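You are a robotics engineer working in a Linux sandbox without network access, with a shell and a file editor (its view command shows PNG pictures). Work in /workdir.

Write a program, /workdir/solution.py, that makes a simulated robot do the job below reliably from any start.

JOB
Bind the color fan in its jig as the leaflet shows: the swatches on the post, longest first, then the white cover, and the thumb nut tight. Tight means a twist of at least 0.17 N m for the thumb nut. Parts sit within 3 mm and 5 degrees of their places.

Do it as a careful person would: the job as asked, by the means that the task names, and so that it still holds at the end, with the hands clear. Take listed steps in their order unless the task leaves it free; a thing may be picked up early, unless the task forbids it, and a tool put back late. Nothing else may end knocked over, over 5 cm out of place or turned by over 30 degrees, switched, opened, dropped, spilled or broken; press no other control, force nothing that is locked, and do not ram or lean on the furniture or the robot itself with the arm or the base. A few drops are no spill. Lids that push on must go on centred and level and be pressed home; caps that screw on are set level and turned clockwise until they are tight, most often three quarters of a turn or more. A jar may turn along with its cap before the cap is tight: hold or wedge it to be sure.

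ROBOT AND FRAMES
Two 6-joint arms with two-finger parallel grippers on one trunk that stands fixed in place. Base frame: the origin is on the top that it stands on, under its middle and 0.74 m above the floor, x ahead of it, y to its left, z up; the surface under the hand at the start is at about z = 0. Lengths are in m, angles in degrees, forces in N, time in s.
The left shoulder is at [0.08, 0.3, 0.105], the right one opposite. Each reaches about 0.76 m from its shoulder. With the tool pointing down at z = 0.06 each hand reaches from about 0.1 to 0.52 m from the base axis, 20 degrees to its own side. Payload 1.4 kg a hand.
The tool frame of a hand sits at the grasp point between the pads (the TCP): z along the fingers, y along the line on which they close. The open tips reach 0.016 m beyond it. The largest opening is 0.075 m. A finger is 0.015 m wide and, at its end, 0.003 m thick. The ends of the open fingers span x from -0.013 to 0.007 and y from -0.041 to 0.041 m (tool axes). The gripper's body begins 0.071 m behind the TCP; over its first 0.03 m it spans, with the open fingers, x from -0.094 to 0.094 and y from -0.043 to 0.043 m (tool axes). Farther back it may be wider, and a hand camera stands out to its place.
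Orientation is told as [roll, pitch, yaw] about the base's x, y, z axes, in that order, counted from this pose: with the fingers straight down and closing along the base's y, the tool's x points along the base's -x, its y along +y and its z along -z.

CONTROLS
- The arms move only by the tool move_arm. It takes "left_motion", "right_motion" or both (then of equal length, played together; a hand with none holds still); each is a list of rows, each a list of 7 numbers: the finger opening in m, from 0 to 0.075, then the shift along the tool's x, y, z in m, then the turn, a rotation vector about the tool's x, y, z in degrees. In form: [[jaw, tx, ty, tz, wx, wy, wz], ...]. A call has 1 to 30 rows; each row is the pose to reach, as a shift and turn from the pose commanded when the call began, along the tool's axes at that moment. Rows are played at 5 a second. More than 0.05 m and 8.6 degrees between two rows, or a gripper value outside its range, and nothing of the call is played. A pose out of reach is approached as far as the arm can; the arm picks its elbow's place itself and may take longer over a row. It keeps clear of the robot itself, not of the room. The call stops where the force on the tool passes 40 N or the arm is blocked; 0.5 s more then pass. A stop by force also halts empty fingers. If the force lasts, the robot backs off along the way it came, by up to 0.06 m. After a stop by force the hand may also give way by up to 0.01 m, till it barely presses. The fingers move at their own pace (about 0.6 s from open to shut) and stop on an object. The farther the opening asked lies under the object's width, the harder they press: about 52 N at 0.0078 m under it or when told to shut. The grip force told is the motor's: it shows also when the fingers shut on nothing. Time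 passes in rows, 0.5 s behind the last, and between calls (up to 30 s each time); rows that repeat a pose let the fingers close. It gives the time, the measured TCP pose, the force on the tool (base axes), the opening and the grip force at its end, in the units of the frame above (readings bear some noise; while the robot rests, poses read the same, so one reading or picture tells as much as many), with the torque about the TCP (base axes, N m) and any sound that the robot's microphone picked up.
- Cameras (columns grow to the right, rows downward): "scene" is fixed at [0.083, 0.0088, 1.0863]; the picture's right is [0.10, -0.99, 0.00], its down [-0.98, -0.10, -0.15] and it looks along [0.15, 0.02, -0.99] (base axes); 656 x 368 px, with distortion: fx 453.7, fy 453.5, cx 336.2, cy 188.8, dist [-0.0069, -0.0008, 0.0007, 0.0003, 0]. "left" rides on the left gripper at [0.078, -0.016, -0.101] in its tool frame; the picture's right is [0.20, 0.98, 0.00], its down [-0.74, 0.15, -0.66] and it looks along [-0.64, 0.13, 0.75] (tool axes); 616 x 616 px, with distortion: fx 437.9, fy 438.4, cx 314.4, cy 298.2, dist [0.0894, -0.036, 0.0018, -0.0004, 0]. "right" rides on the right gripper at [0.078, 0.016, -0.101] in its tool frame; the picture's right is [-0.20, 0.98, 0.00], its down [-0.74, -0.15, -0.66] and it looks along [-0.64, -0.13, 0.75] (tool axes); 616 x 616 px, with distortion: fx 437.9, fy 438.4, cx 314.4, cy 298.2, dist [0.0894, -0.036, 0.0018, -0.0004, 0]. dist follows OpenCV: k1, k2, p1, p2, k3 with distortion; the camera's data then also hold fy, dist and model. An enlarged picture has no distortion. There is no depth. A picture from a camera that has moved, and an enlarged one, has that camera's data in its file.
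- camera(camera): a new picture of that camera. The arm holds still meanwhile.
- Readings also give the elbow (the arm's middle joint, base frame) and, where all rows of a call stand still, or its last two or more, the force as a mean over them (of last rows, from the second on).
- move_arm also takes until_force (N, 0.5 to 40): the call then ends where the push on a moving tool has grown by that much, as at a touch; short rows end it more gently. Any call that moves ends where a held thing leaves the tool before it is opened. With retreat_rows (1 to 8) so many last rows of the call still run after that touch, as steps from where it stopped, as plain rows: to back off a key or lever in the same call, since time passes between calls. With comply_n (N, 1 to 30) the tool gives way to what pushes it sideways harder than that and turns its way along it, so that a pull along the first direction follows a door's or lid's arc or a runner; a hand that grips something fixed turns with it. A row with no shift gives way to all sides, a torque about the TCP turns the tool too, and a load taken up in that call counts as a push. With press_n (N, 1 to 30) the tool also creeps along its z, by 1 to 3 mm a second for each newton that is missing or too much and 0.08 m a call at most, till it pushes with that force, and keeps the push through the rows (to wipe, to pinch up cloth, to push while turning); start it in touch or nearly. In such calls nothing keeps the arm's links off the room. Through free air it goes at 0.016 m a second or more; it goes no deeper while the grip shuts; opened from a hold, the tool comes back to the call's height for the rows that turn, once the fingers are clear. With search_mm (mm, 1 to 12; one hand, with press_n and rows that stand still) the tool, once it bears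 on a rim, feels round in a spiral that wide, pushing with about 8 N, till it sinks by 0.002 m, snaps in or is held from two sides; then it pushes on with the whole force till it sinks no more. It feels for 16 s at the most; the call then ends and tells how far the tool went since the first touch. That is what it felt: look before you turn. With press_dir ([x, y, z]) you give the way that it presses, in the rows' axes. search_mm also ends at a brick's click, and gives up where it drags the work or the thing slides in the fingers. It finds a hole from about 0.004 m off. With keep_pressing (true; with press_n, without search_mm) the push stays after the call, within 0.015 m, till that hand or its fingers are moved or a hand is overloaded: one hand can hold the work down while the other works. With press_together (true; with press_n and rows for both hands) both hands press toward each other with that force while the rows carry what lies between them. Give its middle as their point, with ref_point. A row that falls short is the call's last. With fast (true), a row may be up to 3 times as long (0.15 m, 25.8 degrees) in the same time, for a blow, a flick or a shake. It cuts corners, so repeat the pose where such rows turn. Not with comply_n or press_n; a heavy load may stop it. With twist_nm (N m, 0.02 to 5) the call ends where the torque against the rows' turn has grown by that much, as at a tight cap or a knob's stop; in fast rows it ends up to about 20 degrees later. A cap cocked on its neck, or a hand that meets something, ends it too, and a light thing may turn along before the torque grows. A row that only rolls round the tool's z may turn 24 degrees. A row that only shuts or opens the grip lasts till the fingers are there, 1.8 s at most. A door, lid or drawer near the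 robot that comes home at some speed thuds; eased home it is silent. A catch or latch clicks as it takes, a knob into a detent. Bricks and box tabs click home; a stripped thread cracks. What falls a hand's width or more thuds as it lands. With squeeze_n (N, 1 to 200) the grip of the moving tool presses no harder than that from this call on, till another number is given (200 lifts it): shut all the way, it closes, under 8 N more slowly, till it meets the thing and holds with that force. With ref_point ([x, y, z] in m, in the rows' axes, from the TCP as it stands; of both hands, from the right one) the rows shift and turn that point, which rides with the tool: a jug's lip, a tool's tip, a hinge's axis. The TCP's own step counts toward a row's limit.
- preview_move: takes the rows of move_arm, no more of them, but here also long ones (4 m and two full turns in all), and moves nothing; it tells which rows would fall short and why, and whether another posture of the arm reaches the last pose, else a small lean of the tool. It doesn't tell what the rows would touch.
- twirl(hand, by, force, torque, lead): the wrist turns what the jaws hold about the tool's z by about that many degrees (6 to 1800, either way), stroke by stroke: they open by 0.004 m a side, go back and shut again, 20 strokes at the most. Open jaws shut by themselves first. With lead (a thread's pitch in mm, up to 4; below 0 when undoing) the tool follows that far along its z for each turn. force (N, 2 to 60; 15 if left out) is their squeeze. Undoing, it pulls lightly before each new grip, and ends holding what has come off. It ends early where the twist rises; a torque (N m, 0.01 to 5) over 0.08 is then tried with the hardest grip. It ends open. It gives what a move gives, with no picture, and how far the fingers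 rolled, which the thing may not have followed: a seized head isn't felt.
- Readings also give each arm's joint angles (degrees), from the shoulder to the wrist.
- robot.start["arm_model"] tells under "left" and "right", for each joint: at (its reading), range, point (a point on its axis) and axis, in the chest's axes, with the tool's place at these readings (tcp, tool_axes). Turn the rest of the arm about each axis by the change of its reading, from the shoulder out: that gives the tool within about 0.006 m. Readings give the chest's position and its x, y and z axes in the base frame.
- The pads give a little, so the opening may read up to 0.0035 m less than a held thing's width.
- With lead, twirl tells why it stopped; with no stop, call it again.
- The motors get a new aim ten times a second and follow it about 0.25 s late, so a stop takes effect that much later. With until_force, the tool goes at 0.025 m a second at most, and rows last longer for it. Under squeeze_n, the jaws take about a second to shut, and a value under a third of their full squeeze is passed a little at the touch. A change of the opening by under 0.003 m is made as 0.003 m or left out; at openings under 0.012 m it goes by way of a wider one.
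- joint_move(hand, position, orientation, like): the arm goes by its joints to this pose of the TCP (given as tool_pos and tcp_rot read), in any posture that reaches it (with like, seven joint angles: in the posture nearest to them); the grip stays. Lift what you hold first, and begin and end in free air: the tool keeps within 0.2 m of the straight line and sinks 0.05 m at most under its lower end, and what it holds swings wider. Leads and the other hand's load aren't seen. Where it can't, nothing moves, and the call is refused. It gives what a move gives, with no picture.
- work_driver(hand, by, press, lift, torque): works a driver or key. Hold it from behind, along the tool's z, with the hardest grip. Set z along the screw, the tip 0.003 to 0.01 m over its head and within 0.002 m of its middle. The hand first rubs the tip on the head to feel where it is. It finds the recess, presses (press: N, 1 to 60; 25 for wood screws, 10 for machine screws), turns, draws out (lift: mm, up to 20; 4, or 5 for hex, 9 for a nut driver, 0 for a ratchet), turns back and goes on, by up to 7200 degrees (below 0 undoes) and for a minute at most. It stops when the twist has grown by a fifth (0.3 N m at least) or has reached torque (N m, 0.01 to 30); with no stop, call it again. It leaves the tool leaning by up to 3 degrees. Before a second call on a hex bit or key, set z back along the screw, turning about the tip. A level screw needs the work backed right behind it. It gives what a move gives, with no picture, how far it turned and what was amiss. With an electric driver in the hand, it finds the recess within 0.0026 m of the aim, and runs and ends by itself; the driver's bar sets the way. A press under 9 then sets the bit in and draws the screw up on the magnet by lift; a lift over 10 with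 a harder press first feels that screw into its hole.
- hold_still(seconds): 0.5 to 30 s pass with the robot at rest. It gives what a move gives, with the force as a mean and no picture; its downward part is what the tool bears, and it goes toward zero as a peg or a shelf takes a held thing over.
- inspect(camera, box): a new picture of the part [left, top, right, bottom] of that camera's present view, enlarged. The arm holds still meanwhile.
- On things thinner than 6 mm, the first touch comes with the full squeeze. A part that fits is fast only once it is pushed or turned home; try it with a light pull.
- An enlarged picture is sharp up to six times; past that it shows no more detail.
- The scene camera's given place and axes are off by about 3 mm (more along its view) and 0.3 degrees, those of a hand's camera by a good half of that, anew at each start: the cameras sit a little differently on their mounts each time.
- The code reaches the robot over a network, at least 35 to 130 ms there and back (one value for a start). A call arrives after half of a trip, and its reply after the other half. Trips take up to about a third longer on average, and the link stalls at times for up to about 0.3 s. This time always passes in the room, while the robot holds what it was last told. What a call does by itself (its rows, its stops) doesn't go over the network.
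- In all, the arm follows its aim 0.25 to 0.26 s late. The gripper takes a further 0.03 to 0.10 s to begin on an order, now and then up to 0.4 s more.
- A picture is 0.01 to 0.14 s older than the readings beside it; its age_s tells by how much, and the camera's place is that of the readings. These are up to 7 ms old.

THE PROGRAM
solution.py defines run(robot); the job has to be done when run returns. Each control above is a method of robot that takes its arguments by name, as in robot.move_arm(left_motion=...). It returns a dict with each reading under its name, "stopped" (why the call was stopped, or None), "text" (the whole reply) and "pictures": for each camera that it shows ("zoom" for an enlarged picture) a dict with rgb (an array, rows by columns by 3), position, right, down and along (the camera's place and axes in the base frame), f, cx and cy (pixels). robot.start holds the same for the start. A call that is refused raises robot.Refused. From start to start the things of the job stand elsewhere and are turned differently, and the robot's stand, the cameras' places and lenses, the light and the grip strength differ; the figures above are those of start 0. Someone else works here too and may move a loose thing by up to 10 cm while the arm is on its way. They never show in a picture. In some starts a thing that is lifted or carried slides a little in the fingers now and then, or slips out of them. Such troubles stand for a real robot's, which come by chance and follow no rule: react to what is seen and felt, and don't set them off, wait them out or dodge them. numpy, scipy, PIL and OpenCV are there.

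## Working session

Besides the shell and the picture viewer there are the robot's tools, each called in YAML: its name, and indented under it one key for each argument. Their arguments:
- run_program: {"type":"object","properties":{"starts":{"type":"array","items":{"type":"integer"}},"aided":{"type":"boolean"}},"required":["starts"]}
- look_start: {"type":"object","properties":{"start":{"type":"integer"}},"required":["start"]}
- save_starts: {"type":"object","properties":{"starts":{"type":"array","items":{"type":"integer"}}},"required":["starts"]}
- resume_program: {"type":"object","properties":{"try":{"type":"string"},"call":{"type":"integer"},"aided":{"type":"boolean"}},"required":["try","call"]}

Start 0 reads:
clock: 0.0
left_tool_pos: [0.3981, 0.2972, 0.114]
left_tcp_rot: [-0.1, 1.0, 0.1]
left_force: [0.4, -0.2, -0.7]
left_wrist_torque: [0.0, -0.03, 0.0]
left_finger_gap: 0.0751
left_grasp_force: 0.0
left_joint angles: [0.3, 25.7, 0.0, 75.6, 79.7, 89.9, 0.4]
left_elbow: [0.195, 0.2988, 0.343]
right_tool_pos: [0.3974, -0.2975, 0.1216]
right_tcp_rot: [0.1, 1.7, -0.1]
right_force: [0.5, 0.6, -0.2]
right_wrist_torque: [-0.02, 0.01, 0.01]
right_finger_gap: 0.0751
right_grasp_force: 0.0
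right_joint angles: [0.3, 26.3, 0.0, 73.2, 82.3, 89.9, 0.4]
right_elbow: [0.1971, -0.2992, 0.3419]
chest position: [0.0001, 0.0001, 0.105]
chest axes: [[1.0, 0.0, 0.0], [0.0, 1.0, 0.0], [0.0, 0.0, 1.0]]
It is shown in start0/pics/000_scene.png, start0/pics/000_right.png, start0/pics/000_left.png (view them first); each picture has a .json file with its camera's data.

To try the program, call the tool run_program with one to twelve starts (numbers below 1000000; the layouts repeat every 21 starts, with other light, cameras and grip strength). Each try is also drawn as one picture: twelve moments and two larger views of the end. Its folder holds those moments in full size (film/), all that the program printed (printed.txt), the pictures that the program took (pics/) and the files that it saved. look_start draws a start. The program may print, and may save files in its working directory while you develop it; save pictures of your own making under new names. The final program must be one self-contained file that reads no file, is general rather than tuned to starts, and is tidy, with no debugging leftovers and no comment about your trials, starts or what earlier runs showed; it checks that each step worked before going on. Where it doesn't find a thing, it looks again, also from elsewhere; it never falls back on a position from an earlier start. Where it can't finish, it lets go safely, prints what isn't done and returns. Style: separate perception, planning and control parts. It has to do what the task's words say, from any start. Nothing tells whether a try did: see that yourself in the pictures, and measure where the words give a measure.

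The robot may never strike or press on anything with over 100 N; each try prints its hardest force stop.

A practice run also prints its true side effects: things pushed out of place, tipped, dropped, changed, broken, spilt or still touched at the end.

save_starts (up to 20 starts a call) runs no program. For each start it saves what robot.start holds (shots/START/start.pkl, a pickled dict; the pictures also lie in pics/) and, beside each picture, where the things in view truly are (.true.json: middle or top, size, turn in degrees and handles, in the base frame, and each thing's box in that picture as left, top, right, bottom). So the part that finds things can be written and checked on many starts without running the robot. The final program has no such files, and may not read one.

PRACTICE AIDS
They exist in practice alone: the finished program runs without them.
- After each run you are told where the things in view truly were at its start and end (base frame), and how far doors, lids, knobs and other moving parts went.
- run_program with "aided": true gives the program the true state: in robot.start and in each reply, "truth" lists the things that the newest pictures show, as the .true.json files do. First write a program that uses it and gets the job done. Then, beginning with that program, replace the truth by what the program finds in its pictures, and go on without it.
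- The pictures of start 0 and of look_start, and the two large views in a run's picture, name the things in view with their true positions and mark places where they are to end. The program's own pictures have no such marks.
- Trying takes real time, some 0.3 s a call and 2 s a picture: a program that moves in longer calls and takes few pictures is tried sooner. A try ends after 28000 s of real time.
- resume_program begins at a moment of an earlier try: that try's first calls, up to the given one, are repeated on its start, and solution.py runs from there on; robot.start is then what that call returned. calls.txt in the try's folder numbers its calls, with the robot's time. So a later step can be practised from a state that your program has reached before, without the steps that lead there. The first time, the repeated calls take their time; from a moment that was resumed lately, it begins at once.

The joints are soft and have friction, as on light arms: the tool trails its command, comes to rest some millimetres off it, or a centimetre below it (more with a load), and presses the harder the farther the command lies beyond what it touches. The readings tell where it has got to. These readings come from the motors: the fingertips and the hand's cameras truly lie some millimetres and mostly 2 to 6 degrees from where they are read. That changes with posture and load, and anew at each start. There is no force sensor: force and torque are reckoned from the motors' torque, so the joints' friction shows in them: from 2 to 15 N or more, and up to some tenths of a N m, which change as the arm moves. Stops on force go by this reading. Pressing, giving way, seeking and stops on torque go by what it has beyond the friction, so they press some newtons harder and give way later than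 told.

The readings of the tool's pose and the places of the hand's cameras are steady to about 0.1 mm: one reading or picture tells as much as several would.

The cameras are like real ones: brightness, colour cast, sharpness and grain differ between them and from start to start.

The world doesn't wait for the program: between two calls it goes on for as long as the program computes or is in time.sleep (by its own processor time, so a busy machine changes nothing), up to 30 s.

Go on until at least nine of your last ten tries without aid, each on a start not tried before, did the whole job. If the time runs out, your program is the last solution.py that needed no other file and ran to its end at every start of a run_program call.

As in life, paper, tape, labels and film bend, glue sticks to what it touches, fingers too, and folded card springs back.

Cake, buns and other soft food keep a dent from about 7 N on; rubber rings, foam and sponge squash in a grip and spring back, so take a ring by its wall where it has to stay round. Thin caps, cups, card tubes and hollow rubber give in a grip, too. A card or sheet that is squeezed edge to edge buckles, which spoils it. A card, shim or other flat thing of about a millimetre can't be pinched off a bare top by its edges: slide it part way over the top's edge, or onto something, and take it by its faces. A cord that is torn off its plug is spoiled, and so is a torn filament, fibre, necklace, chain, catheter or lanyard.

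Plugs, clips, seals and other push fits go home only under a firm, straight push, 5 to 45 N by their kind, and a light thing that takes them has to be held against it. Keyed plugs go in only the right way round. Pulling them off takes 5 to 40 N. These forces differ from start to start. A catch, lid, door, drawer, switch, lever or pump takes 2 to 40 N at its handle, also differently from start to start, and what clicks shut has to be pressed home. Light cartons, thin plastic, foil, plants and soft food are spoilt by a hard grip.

```bash
cd /workdir; ls -laR . | head -50; cat start0/pics/*.json; nproc; free -g; python3 -c "import cv2, numpy, scipy; print(cv2.__version__, numpy.__version__, scipy.__version__)"
```

```text
.:
total 16
drwxr-xr-x  4 agent agent 4096 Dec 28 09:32 .
drwxr-xr-x 22 root  root  4096 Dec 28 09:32 ..
drwxr-xr-x  2 agent agent 4096 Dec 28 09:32 pics
drwxr-xr-x  3 agent agent 4096 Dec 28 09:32 start0

./pics:
total 8
drwxr-xr-x 2 agent agent 4096 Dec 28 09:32 .
drwxr-xr-x 4 agent agent 4096 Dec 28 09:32 ..

./start0:
total 12
drwxr-xr-x 3 agent agent 4096 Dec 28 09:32 .
drwxr-xr-x 4 agent agent 4096 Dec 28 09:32 ..
drwxr-xr-x 2 agent agent 4096 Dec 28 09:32 pics

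./start0/pics:
total 1148
drwxr-xr-x 2 agent agent   4096 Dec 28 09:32 .
drwxr-xr-x 3 agent agent   4096 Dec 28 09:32 ..
-rw-r--r-- 1 agent agent    275 Jan  1  1970 000_left.json
-rw-r--r-- 1 agent agent 420793 Jan  1  1970 000_left.png
-rw-r--r-- 1 agent agent    277 Jan  1  1970 000_right.json
-rw-r--r-- 1 agent agent 418755 Jan  1  1970 000_right.png
-rw-r--r-- 1 agent agent    275 Jan  1  1970 000_scene.json
-rw-r--r-- 1 agent agent 310928 Jan  1  1970 000_scene.png
{"position": [0.3222, 0.2806, 0.2162], "right": [-0.2046, 0.9788, 0.0023], "down": [0.7505, 0.1553, 0.6423], "along": [0.6284, 0.133, -0.7664], "f": 437.9, "cx": 314.4, "cy": 298.2, "fy": 438.4, "dist": [0.0894, -0.036, 0.0018, -0.0004, 0], "model": "radial", "age_s": 0.051}{"position": [0.3233, -0.2808, 0.2243], "right": [0.2041, 0.9789, -0.0038], "down": [0.7585, -0.1557, 0.6329], "along": [0.6189, -0.132, -0.7743], "f": 437.9, "cx": 314.4, "cy": 298.2, "fy": 438.4, "dist": [0.0894, -0.036, 0.0018, -0.0004, 0], "model": "radial", "age_s": 0.04}{"position": [0.083, 0.0088, 1.0863], "right": [0.1008, -0.9949, 0.0], "down": [-0.9829, -0.0996, -0.155], "along": [0.1542, 0.0156, -0.9879], "f": 453.7, "cx": 336.2, "cy": 188.8, "fy": 453.5, "dist": [-0.0069, -0.0008, 0.0007, 0.0003, 0], "model": "radial", "age_s": 0.043}2
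               total        used        free      shared  buff/cache   available
Mem:               3           0           3           0           0           3
Swap:              0           0           0
4.12.0 2.3.5 1.16.1
```

View /workdir/start0/pics/000_scene.png

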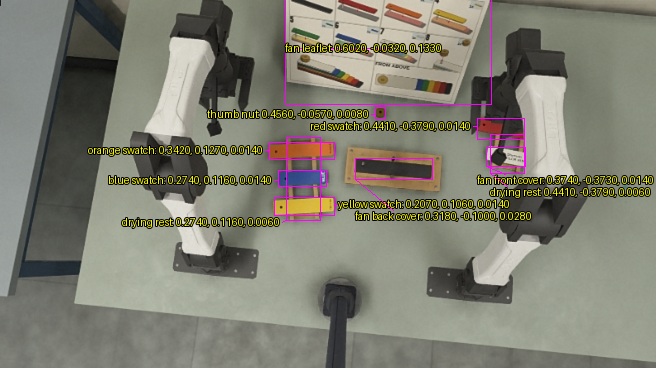

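View /workdir/start0/pics/000_right.png

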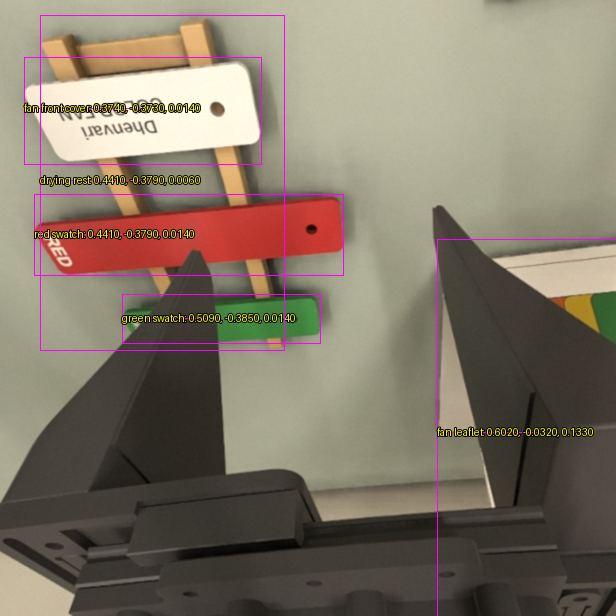

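View /workdir/start0/pics/000_left.png

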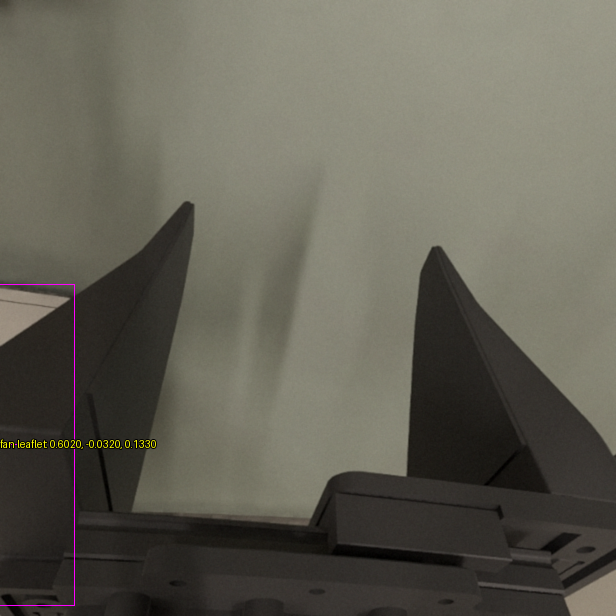

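save_starts:
  starts: [0,1,2,3,4,5,6,7,8,9,10,11,12,13,14,15,16,17,18,19]

```text
shots/0: start.pkl, pics/000_scene.true.json, pics/000_right.true.json, pics/000_left.true.json
shots/1: start.pkl, pics/000_scene.true.json, pics/000_right.true.json, pics/000_left.true.json
shots/2: start.pkl, pics/000_scene.true.json, pics/000_right.true.json, pics/000_left.true.json
shots/3: start.pkl, pics/000_scene.true.json, pics/000_right.true.json, pics/000_left.true.json
shots/4: start.pkl, pics/000_scene.true.json, pics/000_right.true.json, pics/000_left.true.json
shots/5: start.pkl, pics/000_scene.true.json, pics/000_right.true.json, pics/000_left.true.json
shots/6: start.pkl, pics/000_scene.true.json, pics/000_right.true.json, pics/000_left.true.json
shots/7: start.pkl, pics/000_scene.true.json, pics/000_right.true.json, pics/000_left.true.json
shots/8: start.pkl, pics/000_scene.true.json, pics/000_right.true.json, pics/000_left.true.json
shots/9: start.pkl, pics/000_scene.true.json, pics/000_right.true.json, pics/000_left.true.json
shots/10: start.pkl, pics/000_scene.true.json, pics/000_right.true.json, pics/000_left.true.json
shots/11: start.pkl, pics/000_scene.true.json, pics/000_right.true.json, pics/000_left.true.json
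shots/12: start.pkl, pics/000_scene.true.json, pics/000_right.true.json, pics/000_left.true.json
shots/13: start.pkl, pics/000_scene.true.json, pics/000_right.true.json, pics/000_left.true.json
shots/14: start.pkl, pics/000_scene.true.json, pics/000_right.true.json, pics/000_left.true.json
shots/15: start.pkl, pics/000_scene.true.json, pics/000_right.true.json, pics/000_left.true.json
shots/16: start.pkl, pics/000_scene.true.json, pics/000_right.true.json, pics/000_left.true.json
shots/17: start.pkl, pics/000_scene.true.json, pics/000_right.true.json, pics/000_left.true.json
shots/18: start.pkl, pics/000_scene.true.json, pics/000_right.true.json, pics/000_left.true.json
shots/19: start.pkl, pics/000_scene.true.json, pics/000_right.true.json, pics/000_left.true.json
```

look_start:
  start: 1

```text
clock: 0.0
left_tool_pos: [0.3974, 0.2971, 0.1144]
left_tcp_rot: [-0.2, 1.3, 0.0]
left_force: [1.0, -0.4, -0.2]
left_wrist_torque: [0.02, -0.01, 0.0]
left_finger_gap: 0.0751
left_grasp_force: 0.1
left_joint angles: [0.4, 25.8, 0.0, 75.5, 80.0, 89.8, 0.4]
left_elbow: [0.1951, 0.2991, 0.3432]
right_tool_pos: [0.3966, -0.2966, 0.1222]
right_tcp_rot: [0.2, 2.0, 0.1]
right_force: [0.2, 0.2, -0.1]
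right_wrist_torque: [0.05, 0.04, 0.02]
right_finger_gap: 0.0751
right_grasp_force: 0.0
right_joint angles: [0.4, 26.4, 0.0, 73.0, 82.6, 89.8, 0.3]
right_elbow: [0.1971, -0.299, 0.342]
chest position: [0.0001, -0.0, 0.1051]
chest axes: [[1.0, 0.0, 0.0], [0.0, 1.0, 0.0], [0.0, 0.0, 1.0]]
pictures: runs/002_start1/pics/000_scene.png, runs/002_start1/pics/000_right.png, runs/002_start1/pics/000_left.png
```

```bash
cd /workdir; ls -R shots/0 runs; cat shots/0/pics/000_scene.true.json; echo; cat shots/0/pics/000_right.true.json; python3 -c "
import pickle
d=pickle.load(open('shots/0/start.pkl','rb'))
for k,v in d.items():
    if k=='pictures':
        for c,p in v.items():
            print(c,{a:(b if a!='rgb' else b.shape) for a,b in p.items()})
    else: print(k,repr(v))
"
```

```text
runs:
002_start1

runs/002_start1:
pics

runs/002_start1/pics:
000_left.json
000_left.png
000_right.json
000_right.png
000_scene.json
000_scene.png

shots/0:
pics
start.pkl

shots/0/pics:
000_left.json
000_left.png
000_left.true.json
000_right.json
000_right.png
000_right.true.json
000_scene.json
000_scene.png
000_scene.true.json
{"time_s": 0.0, "things": [{"name": "red swatch", "centre": [0.441, -0.379, 0.014], "size": [0.17, 0.034, 0.004], "yaw": -95.0, "tilt": 0, "foot_top_z": [0.012, 0.016], "box": [477, 118, 524, 139]}, {"name": "orange swatch", "centre": [0.342, 0.127, 0.014], "size": [0.156, 0.034, 0.004], "yaw": -81.0, "tilt": 0, "foot_top_z": [0.012, 0.016], "box": [269, 142, 334, 159]}, {"name": "yellow swatch", "centre": [0.207, 0.106, 0.014], "size": [0.142, 0.034, 0.004], "yaw": -81.0, "tilt": 0, "foot_top_z": [0.012, 0.016], "box": [274, 197, 334, 215]}, {"name": "green swatch", "centre": [0.509, -0.385, 0.014], "size": [0.128, 0.034, 0.004], "yaw": -95.0, "tilt": 0, "foot_top_z":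 [0.012, 0.016]}, {"name": "blue swatch", "centre": [0.274, 0.116, 0.014], "size": [0.114, 0.034, 0.004], "yaw": -81.0, "tilt": 0, "foot_top_z": [0.012, 0.016], "box": [278, 170, 326, 186]}, {"name": "fan front cover", "centre": [0.374, -0.373, 0.014], "size": [0.1, 0.034, 0.004], "yaw": -95.0, "tilt": 0, "foot_top_z": [0.012, 0.016], "box": [486, 147, 525, 166]}, {"name": "thumb nut", "centre": [0.456, -0.057, 0.008], "size": [0.025, 0.025, 0.015], "yaw": 171.0, "tilt": 0, "foot_top_z": [0.0, 0.015], "box": [375, 107, 385, 118]}, {"name": "drying rest", "centre": [0.441, -0.379, 0.006], "size": [0.07, 0.2, 0.012], "yaw": -95.0, "tilt": 0, "foot_top_z": [0.0, 0.012], "box": [490, 134, 524, 173]}, {"name": "fan back cover", "centre": [0.318, -0.1, 0.028], "size": [0.184, 0.034, 0.036], "yaw": -90.0, "tilt": 0, "foot_top_z": [0.01, 0.046], "box": [355, 158, 432, 179]}, {"name": "drying rest", "centre": [0.274, 0.116, 0.006], "size": [0.07, 0.2, 0.012], "yaw": -81.0, "tilt": 0, "foot_top_z": [0.0, 0.012], "box": [286, 137, 320, 220]}, {"name": "fan leaflet", "centre": [0.602, -0.032, 0.133], "size": [0.42, 0.193, 0.265], "yaw": -93.0, "tilt": 0, "foot_top_z": [0.0, 0.265], "box": [285, -3, 491, 104]}]}
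{"time_s": 0.0, "things": [{"name": "red swatch", "centre": [0.441, -0.379, 0.014], "size": [0.17, 0.034, 0.004], "yaw": -95.0, "tilt": 0, "foot_top_z": [0.012, 0.016], "box": [34, 194, 343, 275]}, {"name": "orange swatch", "centre": [0.342, 0.127, 0.014], "size": [0.156, 0.034, 0.004], "yaw": -81.0, "tilt": 0, "foot_top_z": [0.012, 0.016]}, {"name": "yellow swatch", "centre": [0.207, 0.106, 0.014], "size": [0.142, 0.034, 0.004], "yaw": -81.0, "tilt": 0, "foot_top_z": [0.012, 0.016]}, {"name": "green swatch", "centre": [0.509, -0.385, 0.014], "size": [0.128, 0.034, 0.004], "yaw": -95.0, "tilt": 0, "foot_top_z": [0.012, 0.016], "box": [122, 294, 320, 343]}, {"name": "blue swatch", "centre": [0.274, 0.116, 0.014], "size": [0.114, 0.034, 0.004], "yaw": -81.0, "tilt": 0, "foot_top_z": [0.012, 0.016]}, {"name": "fan front cover", "centre": [0.374, -0.373, 0.014], "size": [0.1, 0.034, 0.004], "yaw": -95.0, "tilt": 0, "foot_top_z": [0.012, 0.016], "box": [24, 57, 261, 164]}, {"name": "thumb nut", "centre": [0.456, -0.057, 0.008], "size": [0.025, 0.025, 0.015], "yaw": 171.0, "tilt": 0, "foot_top_z": [0.0, 0.015]}, {"name": "drying rest", "centre": [0.441, -0.379, 0.006], "size": [0.07, 0.2, 0.012], "yaw": -95.0, "tilt": 0, "foot_top_z": [0.0, 0.012], "box": [40, 15, 284, 350]}, {"name": "fan back cover", "centre": [0.318, -0.1, 0.028], "size": [0.184, 0.034, 0.036], "yaw": -90.0, "tilt": 0, "foot_top_z": [0.01, 0.046]}, {"name": "drying rest", "centre": [0.274, 0.116, 0.006], "size": [0.07, 0.2, 0.012], "yaw": -81.0, "tilt": 0, "foot_top_z": [0.0, 0.012]}, {"name": "fan leaflet", "centre": [0.602, -0.032, 0.133], "size": [0.42, 0.193, 0.265], "yaw": -93.0, "tilt": 0, "foot_top_z": [0.0, 0.265], "box": [437, 239, 640, 625]}]}stopped None
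text 'clock: 0.0\nleft_tool_pos: [0.3981, 0.2972, 0.114]\nleft_tcp_rot: [-0.1, 1.0, 0.1]\nleft_force: [0.4, -0.2, -0.7]\nleft_wrist_torque: [0.0, -0.03, 0.0]\nleft_finger_gap: 0.0751\nleft_grasp_force: 0.0\nleft_joint angles: [0.3, 25.7, 0.0, 75.6, 79.7, 89.9, 0.4]\nleft_elbow: [0.195, 0.2988, 0.343]\nright_tool_pos: [0.3974, -0.2975, 0.1216]\nright_tcp_rot: [0.1, 1.7, -0.1]\nright_force: [0.5, 0.6, -0.2]\nright_wrist_torque: [-0.02, 0.01, 0.01]\nright_finger_gap: 0.0751\nright_grasp_force: 0.0\nright_joint angles: [0.3, 26.3, 0.0, 73.2, 82.3, 89.9, 0.4]\nright_elbow: [0.1971, -0.2992, 0.3419]\nchest position: [0.0001, 0.0001, 0.105]\nchest axes: [[1.0, 0.0, 0.0], [0.0, 1.0, 0.0], [0.0, 0.0, 1.0]]'
clock 0.0
left_tool_pos [0.3981, 0.2972, 0.114]
left_tcp_rot [-0.1, 1.0, 0.1]
left_force [0.4, -0.2, -0.7]
left_wrist_torque [0.0, -0.03, 0.0]
left_finger_gap 0.0751
left_grasp_force 0.0
left_joint angles [0.3, 25.7, 0.0, 75.6, 79.7, 89.9, 0.4]
left_elbow [0.195, 0.2988, 0.343]
right_tool_pos [0.3974, -0.2975, 0.1216]
right_tcp_rot [0.1, 1.7, -0.1]
right_force [0.5, 0.6, -0.2]
right_wrist_torque [-0.02, 0.01, 0.01]
right_finger_gap 0.0751
right_grasp_force 0.0
right_joint angles [0.3, 26.3, 0.0, 73.2, 82.3, 89.9, 0.4]
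right_elbow [0.1971, -0.2992, 0.3419]
chest position [0.0001, 0.0001, 0.105]
chest axes [[1.0, 0.0, 0.0], [0.0, 1.0, 0.0], [0.0, 0.0, 1.0]]
scene {'position': array([0.083 , 0.0088, 1.0863]), 'right': array([ 0.1008, -0.9949,  0.    ]), 'down': array([-0.9829, -0.0996, -0.155 ]), 'along': array([ 0.1542,  0.0156, -0.9879]), 'f': 453.7, 'cx': 336.2, 'cy': 188.8, 'fy': 453.5, 'dist': array([-0.0069, -0.0008,  0.0007,  0.0003,  0.    ]), 'model': 'radial', 'age_s': 0.043, 'rgb': (368, 656, 3)}
right {'position': array([ 0.3233, -0.2808,  0.2243]), 'right': array([ 0.2041,  0.9789, -0.0038]), 'down': array([ 0.7585, -0.1557,  0.6329]), 'along': array([ 0.6189, -0.132 , -0.7743]), 'f': 437.9, 'cx': 314.4, 'cy': 298.2, 'fy': 438.4, 'dist': array([ 0.0894, -0.036 ,  0.0018, -0.0004,  0.    ]), 'model': 'radial', 'age_s': 0.04, 'rgb': (616, 616, 3)}
left {'position': array([0.3222, 0.2806, 0.2162]), 'right': array([-0.2046,  0.9788,  0.0023]), 'down': array([0.7505, 0.1553, 0.6423]), 'along': array([ 0.6284,  0.133 , -0.7664]), 'f': 437.9, 'cx': 314.4, 'cy': 298.2, 'fy': 438.4, 'dist': array([ 0.0894, -0.036 ,  0.0018, -0.0004,  0.    ]), 'model': 'radial', 'age_s': 0.051, 'rgb': (616, 616, 3)}
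arm_model {'left': {'at': [0.33, 25.72, 0.0, 75.61, 79.68, 89.87, 0.44], 'range': [[-148.0, 173.0], [-88.0, 118.0], [0.0, 0.0], [2.0, 175.0], [-88.0, 88.0], [2.0, 178.0], [-118.0, 118.0]], 'point': [[0.06, 0.3, -0.0409], [0.08, 0.2999, 0.0], [0.08, 0.2999, 0.0], [0.1945, 0.2992, 0.2379], [0.4466, 0.2977, 0.2486], [0.4847, 0.2975, 0.1739], [0.4446, 0.2977, 0.1393]], 'axis': [[0.0, 0.0, -1.0], [0.0058, 1.0, 0.0], [0.0, 0.0, 0.0], [0.0058, 1.0, 0.0], [0.0058, 1.0, 0.0], [0.9998, -0.0058, -0.0176], [0.0176, 0.0021, 0.9998]], 'slides': [False, False, False, False, False, False, False], 'tcp': [0.3983, 0.2973, 0.0091], 'tool_axes': [[-0.9998, -0.0018, 0.0176], [-0.0019, 1.0, -0.0021], [-0.0176, -0.0021, -0.9998]]}, 'right': {'at': [0.31, 26.32, 0.0, 73.15, 82.26, 89.88, 0.37], 'range': [[-148.0, 173.0], [-88.0, 118.0], [0.0, 0.0], [2.0, 175.0], [-88.0, 88.0], [2.0, 178.0], [-118.0, 118.0]], 'point': [[0.06, -0.3, -0.0409], [0.08, -0.2999, 0.0], [0.08, -0.2999, 0.0], [0.197, -0.2992, 0.2367], [0.4486, -0.2978, 0.2555], [0.4858, -0.2977, 0.1804], [0.4453, -0.2978, 0.1463]], 'axis': [[0.0, 0.0, 1.0], [-0.0055, 1.0, 0.0], [0.0, 0.0, 0.0], [-0.0055, 1.0, 0.0], [-0.0055, 1.0, 0.0], [-0.9995, -0.0055, 0.0303], [-0.0303, 0.002, -0.9995]], 'slides': [False, False, False, False, False, False, False], 'tcp': [0.3973, -0.2975, 0.0167], 'tool_axes': [[-0.9995, 0.0009, 0.0303], [0.001, 1.0, 0.0019], [-0.0303, 0.002, -0.9995]]}}
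```

View /workdir/runs/002_start1/pics/000_scene.png

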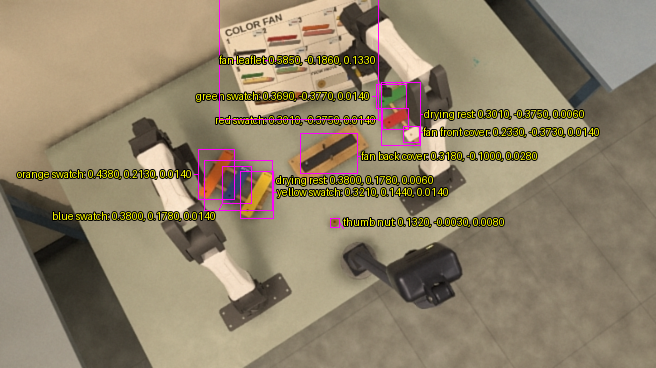

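```bash
cd /workdir; cat > tab.py <<'E'
import json,pickle,numpy as np
for s in range(20):
    t=json.load(open(f'shots/{s}/pics/000_scene.true.json'))['things']
    d=pickle.load(open(f'shots/{s}/start.pkl','rb'))
    p=d['pictures']['scene']
    print('==',s,'cam',p['position'],p['along'],p['f'],p['rgb'].shape,d['pictures']['left']['f'],d['pictures']['left']['rgb'].shape,d['left_tool_pos'],d['right_tool_pos'])
    for o in t:
        print('   %-16s'%o['name'],o['centre'],o['size'],o['yaw'],'box' in o)
E
python3 tab.py | head -130
python3 - <<'E'
from PIL import Image
W=Image.new('RGB',(656*3,368*4))
for s in range(12):
    W.paste(Image.open(f'/workdir/shots/{s}/pics/000_scene.png'),((s%3)*656,(s//3)*368))
W.save('/workdir/m0.png')
W=Image.new('RGB',(656*3,368*3))
for s in range(12,20):
    W.paste(Image.open(f'/workdir/shots/{s}/pics/000_scene.png'),(((s-12)%3)*656,((s-12)//3)*368))
W.save('/workdir/m1.png')
E
```

```text
== 0 cam [0.083  0.0088 1.0863] [ 0.1542  0.0156 -0.9879] 453.7 (368, 656, 3) 437.9 (616, 616, 3) [0.3981, 0.2972, 0.114] [0.3974, -0.2975, 0.1216]
   red swatch       [0.441, -0.379, 0.014] [0.17, 0.034, 0.004] -95.0 True
   orange swatch    [0.342, 0.127, 0.014] [0.156, 0.034, 0.004] -81.0 True
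   yellow swatch    [0.207, 0.106, 0.014] [0.142, 0.034, 0.004] -81.0 True
   green swatch     [0.509, -0.385, 0.014] [0.128, 0.034, 0.004] -95.0 False
   blue swatch      [0.274, 0.116, 0.014] [0.114, 0.034, 0.004] -81.0 True
   fan front cover  [0.374, -0.373, 0.014] [0.1, 0.034, 0.004] -95.0 True
   thumb nut        [0.456, -0.057, 0.008] [0.025, 0.025, 0.015] 171.0 True
   drying rest      [0.441, -0.379, 0.006] [0.07, 0.2, 0.012] -95.0 True
   fan back cover   [0.318, -0.1, 0.028] [0.184, 0.034, 0.036] -90.0 True
   drying rest      [0.274, 0.116, 0.006] [0.07, 0.2, 0.012] -81.0 True
   fan leaflet      [0.602, -0.032, 0.133] [0.42, 0.193, 0.265] -93.0 True
== 1 cam [-0.1217  0.1544  1.4197] [ 0.2267 -0.1432 -0.9634] 503.6 (368, 656, 3) 437.9 (616, 616, 3) [0.3974, 0.2971, 0.1144] [0.3966, -0.2966, 0.1222]
   red swatch       [0.301, -0.375, 0.014] [0.17, 0.034, 0.004] -92.0 True
   orange swatch    [0.438, 0.213, 0.014] [0.156, 0.034, 0.004] -60.0 True
   yellow swatch    [0.321, 0.144, 0.014] [0.142, 0.034, 0.004] -60.0 True
   green swatch     [0.369, -0.377, 0.014] [0.128, 0.034, 0.004] -92.0 True
   blue swatch      [0.38, 0.178, 0.014] [0.114, 0.034, 0.004] -60.0 True
   fan front cover  [0.233, -0.373, 0.014] [0.1, 0.034, 0.004] -92.0 True
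   thumb nut        [0.132, -0.003, 0.008] [0.025, 0.025, 0.015] -165.0 True
   drying rest      [0.38, 0.178, 0.006] [0.07, 0.2, 0.012] -60.0 True
   drying rest      [0.301, -0.375, 0.006] [0.07, 0.2, 0.012] -92.0 True
   fan leaflet      [0.585, -0.186, 0.133] [0.42, 0.193, 0.265] -103.0 True
   fan back cover   [0.318, -0.1, 0.028] [0.184, 0.034, 0.036] -90.0 True
== 2 cam [ 0.0724 -0.0055  1.0218] [ 0.1334 -0.0375 -0.9904] 368.3 (368, 656, 3) 437.9 (616, 616, 3) [0.3974, 0.2969, 0.114] [0.3976, -0.2967, 0.1215]
   red swatch       [0.224, -0.334, 0.014] [0.17, 0.034, 0.004] -111.0 True
   orange swatch    [0.313, 0.153, 0.014] [0.156, 0.034, 0.004] -94.0 True
   yellow swatch    [0.178, 0.162, 0.014] [0.142, 0.034, 0.004] -94.0 True
   green swatch     [0.288, -0.358, 0.014] [0.128, 0.034, 0.004] -111.0 True
   blue swatch      [0.245, 0.158, 0.014] [0.114, 0.034, 0.004] -94.0 True
   fan front cover  [0.161, -0.31, 0.014] [0.1, 0.034, 0.004] -111.0 True
   thumb nut        [0.459, -0.017, 0.008] [0.025, 0.025, 0.015] 5.0 True
   drying rest      [0.224, -0.334, 0.006] [0.07, 0.2, 0.012] -111.0 True
   drying rest      [0.245, 0.158, 0.006] [0.07, 0.2, 0.012] -94.0 True
   fan back cover   [0.318, -0.1, 0.028] [0.184, 0.034, 0.036] -90.0 True
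   fan leaflet      [0.616, -0.053, 0.133] [0.42, 0.193, 0.265] -98.0 True
== 3 cam [ 0.0459 -0.4227  1.0946] [ 0.0932  0.2251 -0.9699] 313.9 (368, 656, 3) 437.9 (616, 616, 3) [0.3964, 0.2969, 0.1204] [0.399, -0.2971, 0.1263]
   red swatch       [0.368, -0.379, 0.014] [0.17, 0.034, 0.004] -115.0 True
   orange swatch    [0.288, 0.171, 0.014] [0.156, 0.034, 0.004] -82.0 True
   yellow swatch    [0.153, 0.152, 0.014] [0.142, 0.034, 0.004] -82.0 True
   green swatch     [0.43, -0.408, 0.014] [0.128, 0.034, 0.004] -115.0 True
   blue swatch      [0.221, 0.162, 0.014] [0.114, 0.034, 0.004] -82.0 True
   fan front cover  [0.307, -0.35, 0.014] [0.1, 0.034, 0.004] -115.0 True
   thumb nut        [0.117, -0.472, 0.008] [0.025, 0.025, 0.015] -3.0 True
   drying rest      [0.368, -0.379, 0.006] [0.07, 0.2, 0.012] -115.0 True
   drying rest      [0.221, 0.162, 0.006] [0.07, 0.2, 0.012] -82.0 True
   fan back cover   [0.268, -0.1, 0.028] [0.184, 0.034, 0.036] -90.0 True
   fan leaflet      [0.548, 0.012, 0.133] [0.42, 0.193, 0.265] -77.0 True
== 4 cam [0.0064 0.1417 1.0347] [ 0.1637 -0.1304 -0.9779] 385.7 (368, 656, 3) 437.9 (616, 616, 3) [0.3985, 0.2971, 0.1184] [0.3976, -0.2973, 0.1212]
   red swatch       [0.296, -0.379, 0.014] [0.17, 0.034, 0.004] -92.0 True
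   orange swatch    [0.219, 0.166, 0.014] [0.156, 0.034, 0.004] -60.0 True
   yellow swatch    [0.101, 0.099, 0.014] [0.142, 0.034, 0.004] -60.0 True
   green swatch     [0.364, -0.382, 0.014] [0.128, 0.034, 0.004] -92.0 True
   blue swatch      [0.16, 0.132, 0.014] [0.114, 0.034, 0.004] -60.0 True
   fan front cover  [0.228, -0.377, 0.014] [0.1, 0.034, 0.004] -92.0 True
   thumb nut        [0.115, -0.146, 0.008] [0.025, 0.025, 0.015] -82.0 True
   drying rest      [0.296, -0.379, 0.006] [0.07, 0.2, 0.012] -92.0 True
   fan back cover   [0.268, -0.1, 0.028] [0.184, 0.034, 0.036] -90.0 True
   fan leaflet      [0.562, -0.035, 0.133] [0.42, 0.193, 0.265] -103.0 True
   drying rest      [0.16, 0.132, 0.006] [0.07, 0.2, 0.012] -60.0 True
== 5 cam [ 0.2199 -0.4189  1.075 ] [ 0.1479  0.2398 -0.9595] 411.5 (368, 656, 3) 437.9 (616, 616, 3) [0.3981, 0.2967, 0.1135] [0.1892, -0.5273, 0.1205]
   red swatch       [0.549, -0.39, 0.014] [0.17, 0.034, 0.004] -75.0 True
   orange swatch    [0.21, 0.087, 0.014] [0.156, 0.034, 0.004] -17.0 True
   yellow swatch    [0.17, -0.043, 0.014] [0.142, 0.034, 0.004] -17.0 True
   green swatch     [0.615, -0.372, 0.014] [0.128, 0.034, 0.004] -75.0 True
   blue swatch      [0.19, 0.022, 0.014] [0.114, 0.034, 0.004] -17.0 True
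   fan front cover  [0.484, -0.407, 0.014] [0.1, 0.034, 0.004] -75.0 True
   thumb nut        [0.709, -0.21, 0.008] [0.025, 0.025, 0.015] 130.0 True
   fan leaflet      [0.558, 0.007, 0.133] [0.42, 0.193, 0.265] -41.0 True
   drying rest      [0.19, 0.022, 0.006] [0.07, 0.2, 0.012] -17.0 True
   drying rest      [0.549, -0.39, 0.006] [0.07, 0.2, 0.012] -75.0 True
   fan back cover   [0.402, -0.164, 0.028] [0.184, 0.034, 0.036] -45.0 True
== 6 cam [-0.0536  0.0488  1.0364] [ 0.2616 -0.1655 -0.9509] 394.0 (368, 656, 3) 437.9 (616, 616, 3) [0.3969, 0.2969, 0.1156] [0.1774, -0.5338, 0.1206]
   red swatch       [0.271, -0.443, 0.014] [0.17, 0.034, 0.004] -93.0 True
   orange swatch    [0.298, 0.129, 0.014] [0.156, 0.034, 0.004] -79.0 True
   yellow swatch    [0.165, 0.103, 0.014] [0.142, 0.034, 0.004] -79.0 True
   green swatch     [0.339, -0.447, 0.014] [0.128, 0.034, 0.004] -93.0 True
   blue swatch      [0.232, 0.116, 0.014] [0.114, 0.034, 0.004] -79.0 True
   fan front cover  [0.203, -0.44, 0.014] [0.1, 0.034, 0.004] -93.0 True
   thumb nut        [0.168, -0.145, 0.008] [0.025, 0.025, 0.015] -26.0 True
   drying rest      [0.271, -0.443, 0.006] [0.07, 0.2, 0.012] -93.0 True
   drying rest      [0.232, 0.116, 0.006] [0.07, 0.2, 0.012] -79.0 True
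   fan back cover   [0.318, -0.15, 0.028] [0.184, 0.034, 0.036] -90.0 True
== 7 cam [-0.1079  0.3133  0.9062] [ 0.3496 -0.4015 -0.8465] 494.7 (368, 656, 3) 437.9 (616, 616, 3) [0.3963, 0.2973, 0.1134] [0.3983, -0.2972, 0.1201]
   red swatch       [0.371, -0.387, 0.014] [0.17, 0.034, 0.004] -115.0 True
   orange swatch    [0.374, 0.151, 0.014] [0.156, 0.034, 0.004] -115.0 True
   yellow swatch    [0.25, 0.208, 0.014] [0.142, 0.034, 0.004] -115.0 True
   green swatch     [0.433, -0.416, 0.014] [0.128, 0.034, 0.004] -115.0 True
   blue swatch      [0.312, 0.18, 0.014] [0.114, 0.034, 0.004] -115.0 True
   fan front cover  [0.31, -0.358, 0.014] [0.1, 0.034, 0.004] -115.0 True
   thumb nut        [0.236, 0.029, 0.008] [0.025, 0.025, 0.015] 109.0 True
   drying rest      [0.371, -0.387, 0.006] [0.07, 0.2, 0.012] -115.0 True
   drying rest      [0.312, 0.18, 0.006] [0.07, 0.2, 0.012] -115.0 True
   fan back cover   [0.318, -0.1, 0.028] [0.184, 0.034, 0.036] -90.0 True
   fan leaflet      [0.574, -0.023, 0.133] [0.42, 0.193, 0.265] -80.0 True
== 8 cam [0.1187 0.0443 1.043 ] [ 0.1256 -0.1727 -0.9769] 372.2 (368, 656, 3) 437.9 (616, 616, 3) [0.3978, 0.2968, 0.1134] [0.2266, -0.5056, 0.1197]
   red swatch       [0.224, -0.377, 0.014] [0.17, 0.034, 0.004] -109.0 True
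   orange swatch    [0.402, 0.151, 0.014] [0.156, 0.034, 0.004] -70.0 True
   yellow swatch    [0.274, 0.105, 0.014] [0.142, 0.034, 0.004] -70.0 True
   green swatch     [0.289, -0.399, 0.014] [0.128, 0.034, 0.004] -109.0 True
   blue swatch      [0.338, 0.128, 0.014] [0.114, 0.034, 0.004] -70.0 True
   fan front cover  [0.16, -0.355, 0.014] [0.1, 0.034, 0.004] -109.0 True
   thumb nut        [0.392, -0.018, 0.008] [0.025, 0.025, 0.015] -120.0 True
   drying rest      [0.224, -0.377, 0.006] [0.07, 0.2, 0.012] -109.0 True
   drying rest      [0.338, 0.128, 0.006] [0.07, 0.2, 0.012] -70.0 True
   fan back cover   [0.318, -0.15, 0.028] [0.184, 0.034, 0.036] -90.0 True
== 9 cam [ 0.3149 -0.4533  1.0239] [-0.0312  0.2276 -0.9733] 374.4 (368, 656, 3) 437.9 (616, 616, 3) [0.3959, 0.2968, 0.1152] [0.3981, -0.2973, 0.1206]
   red swatch       [0.521, -0.362, 0.014] [0.17, 0.034, 0.004] -60.0 True
   orange swatch    [0.236, 0.081, 0.014] [0.156, 0.034, 0.004] -50.0 True
   yellow swatch    [0.131, -0.005, 0.014] [0.142, 0.034, 0.004] -50.0 True
   green swatch     [0.58, -0.328, 0.014] [0.128, 0.034, 0.004] -60.0 True
   blue swatch      [0.184, 0.038, 0.014] [0.114, 0.034, 0.004] -50.0 True
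   fan front cover  [0.462, -0.396, 0.014] [0.1, 0.034, 0.004] -60.0 True
   thumb nut        [0.333, -0.008, 0.008] [0.025, 0.025, 0.015] 31.0 True
   fan back cover   [0.402, -0.164, 0.028] [0.184, 0.034, 0.036] -45.0 True
   drying rest      [0.521, -0.362, 0.006] [0.07, 0.2, 0.012] -60.0 True
   fan leaflet      [0.587, 0.049, 0.133] [0.42, 0.193, 0.265] -39.0 True
   drying rest      [0.184, 0.038, 0.006] [0.07, 0.2, 0.012] -50.0 True
== 10 cam [-0.0066 -0.3674  1.0422] [ 0.2596  0.2663 -0.9283] 465.3 (368, 656, 3) 437.9 (616, 616, 3) [0.3992, 0.2969, 0.1177] [0.3974, -0.2971, 0.1202]
   red swatch       [0.395, -0.403, 0.014] [0.17, 0.034, 0.004] -116.0 True
   orange swatch    [0.407, 0.09, 0.014] [0.156, 0.034, 0.004] -115.0 True
   yellow swatch    [0.284, 0.149, 0.014] [0.142, 0.034, 0.004] -115.0 True
   green swatch     [0.457, -0.433, 0.014] [0.128, 0.034, 0.004] -116.0 True
   blue swatch      [0.345, 0.12, 0.014] [0.114, 0.034, 0.004] -115.0 True
   fan front cover  [0.334, -0.374, 0.014] [0.1, 0.034, 0.004] -116.0 True
   thumb nut        [0.157, 0.034, 0.008] [0.025, 0.025, 0.015] 174.0 True
   drying rest      [0.395, -0.403, 0.006] [0.07, 0.2, 0.012] -116.0 True
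   fan back cover   [0.318, -0.15, 0.028] [0.184, 0.034, 0.036] -90.0 True
   drying rest      [0.345, 0.12, 0.006] [0.07, 0.2, 0.012] -115.0 True
   fan leaflet      [0.604, -0.069, 0.133] [0.42, 0.193, 0.265] -83.0 TrueException ignored on flushing sys.stdout:
BrokenPipeError: [Errno 32] Broken pipe
```

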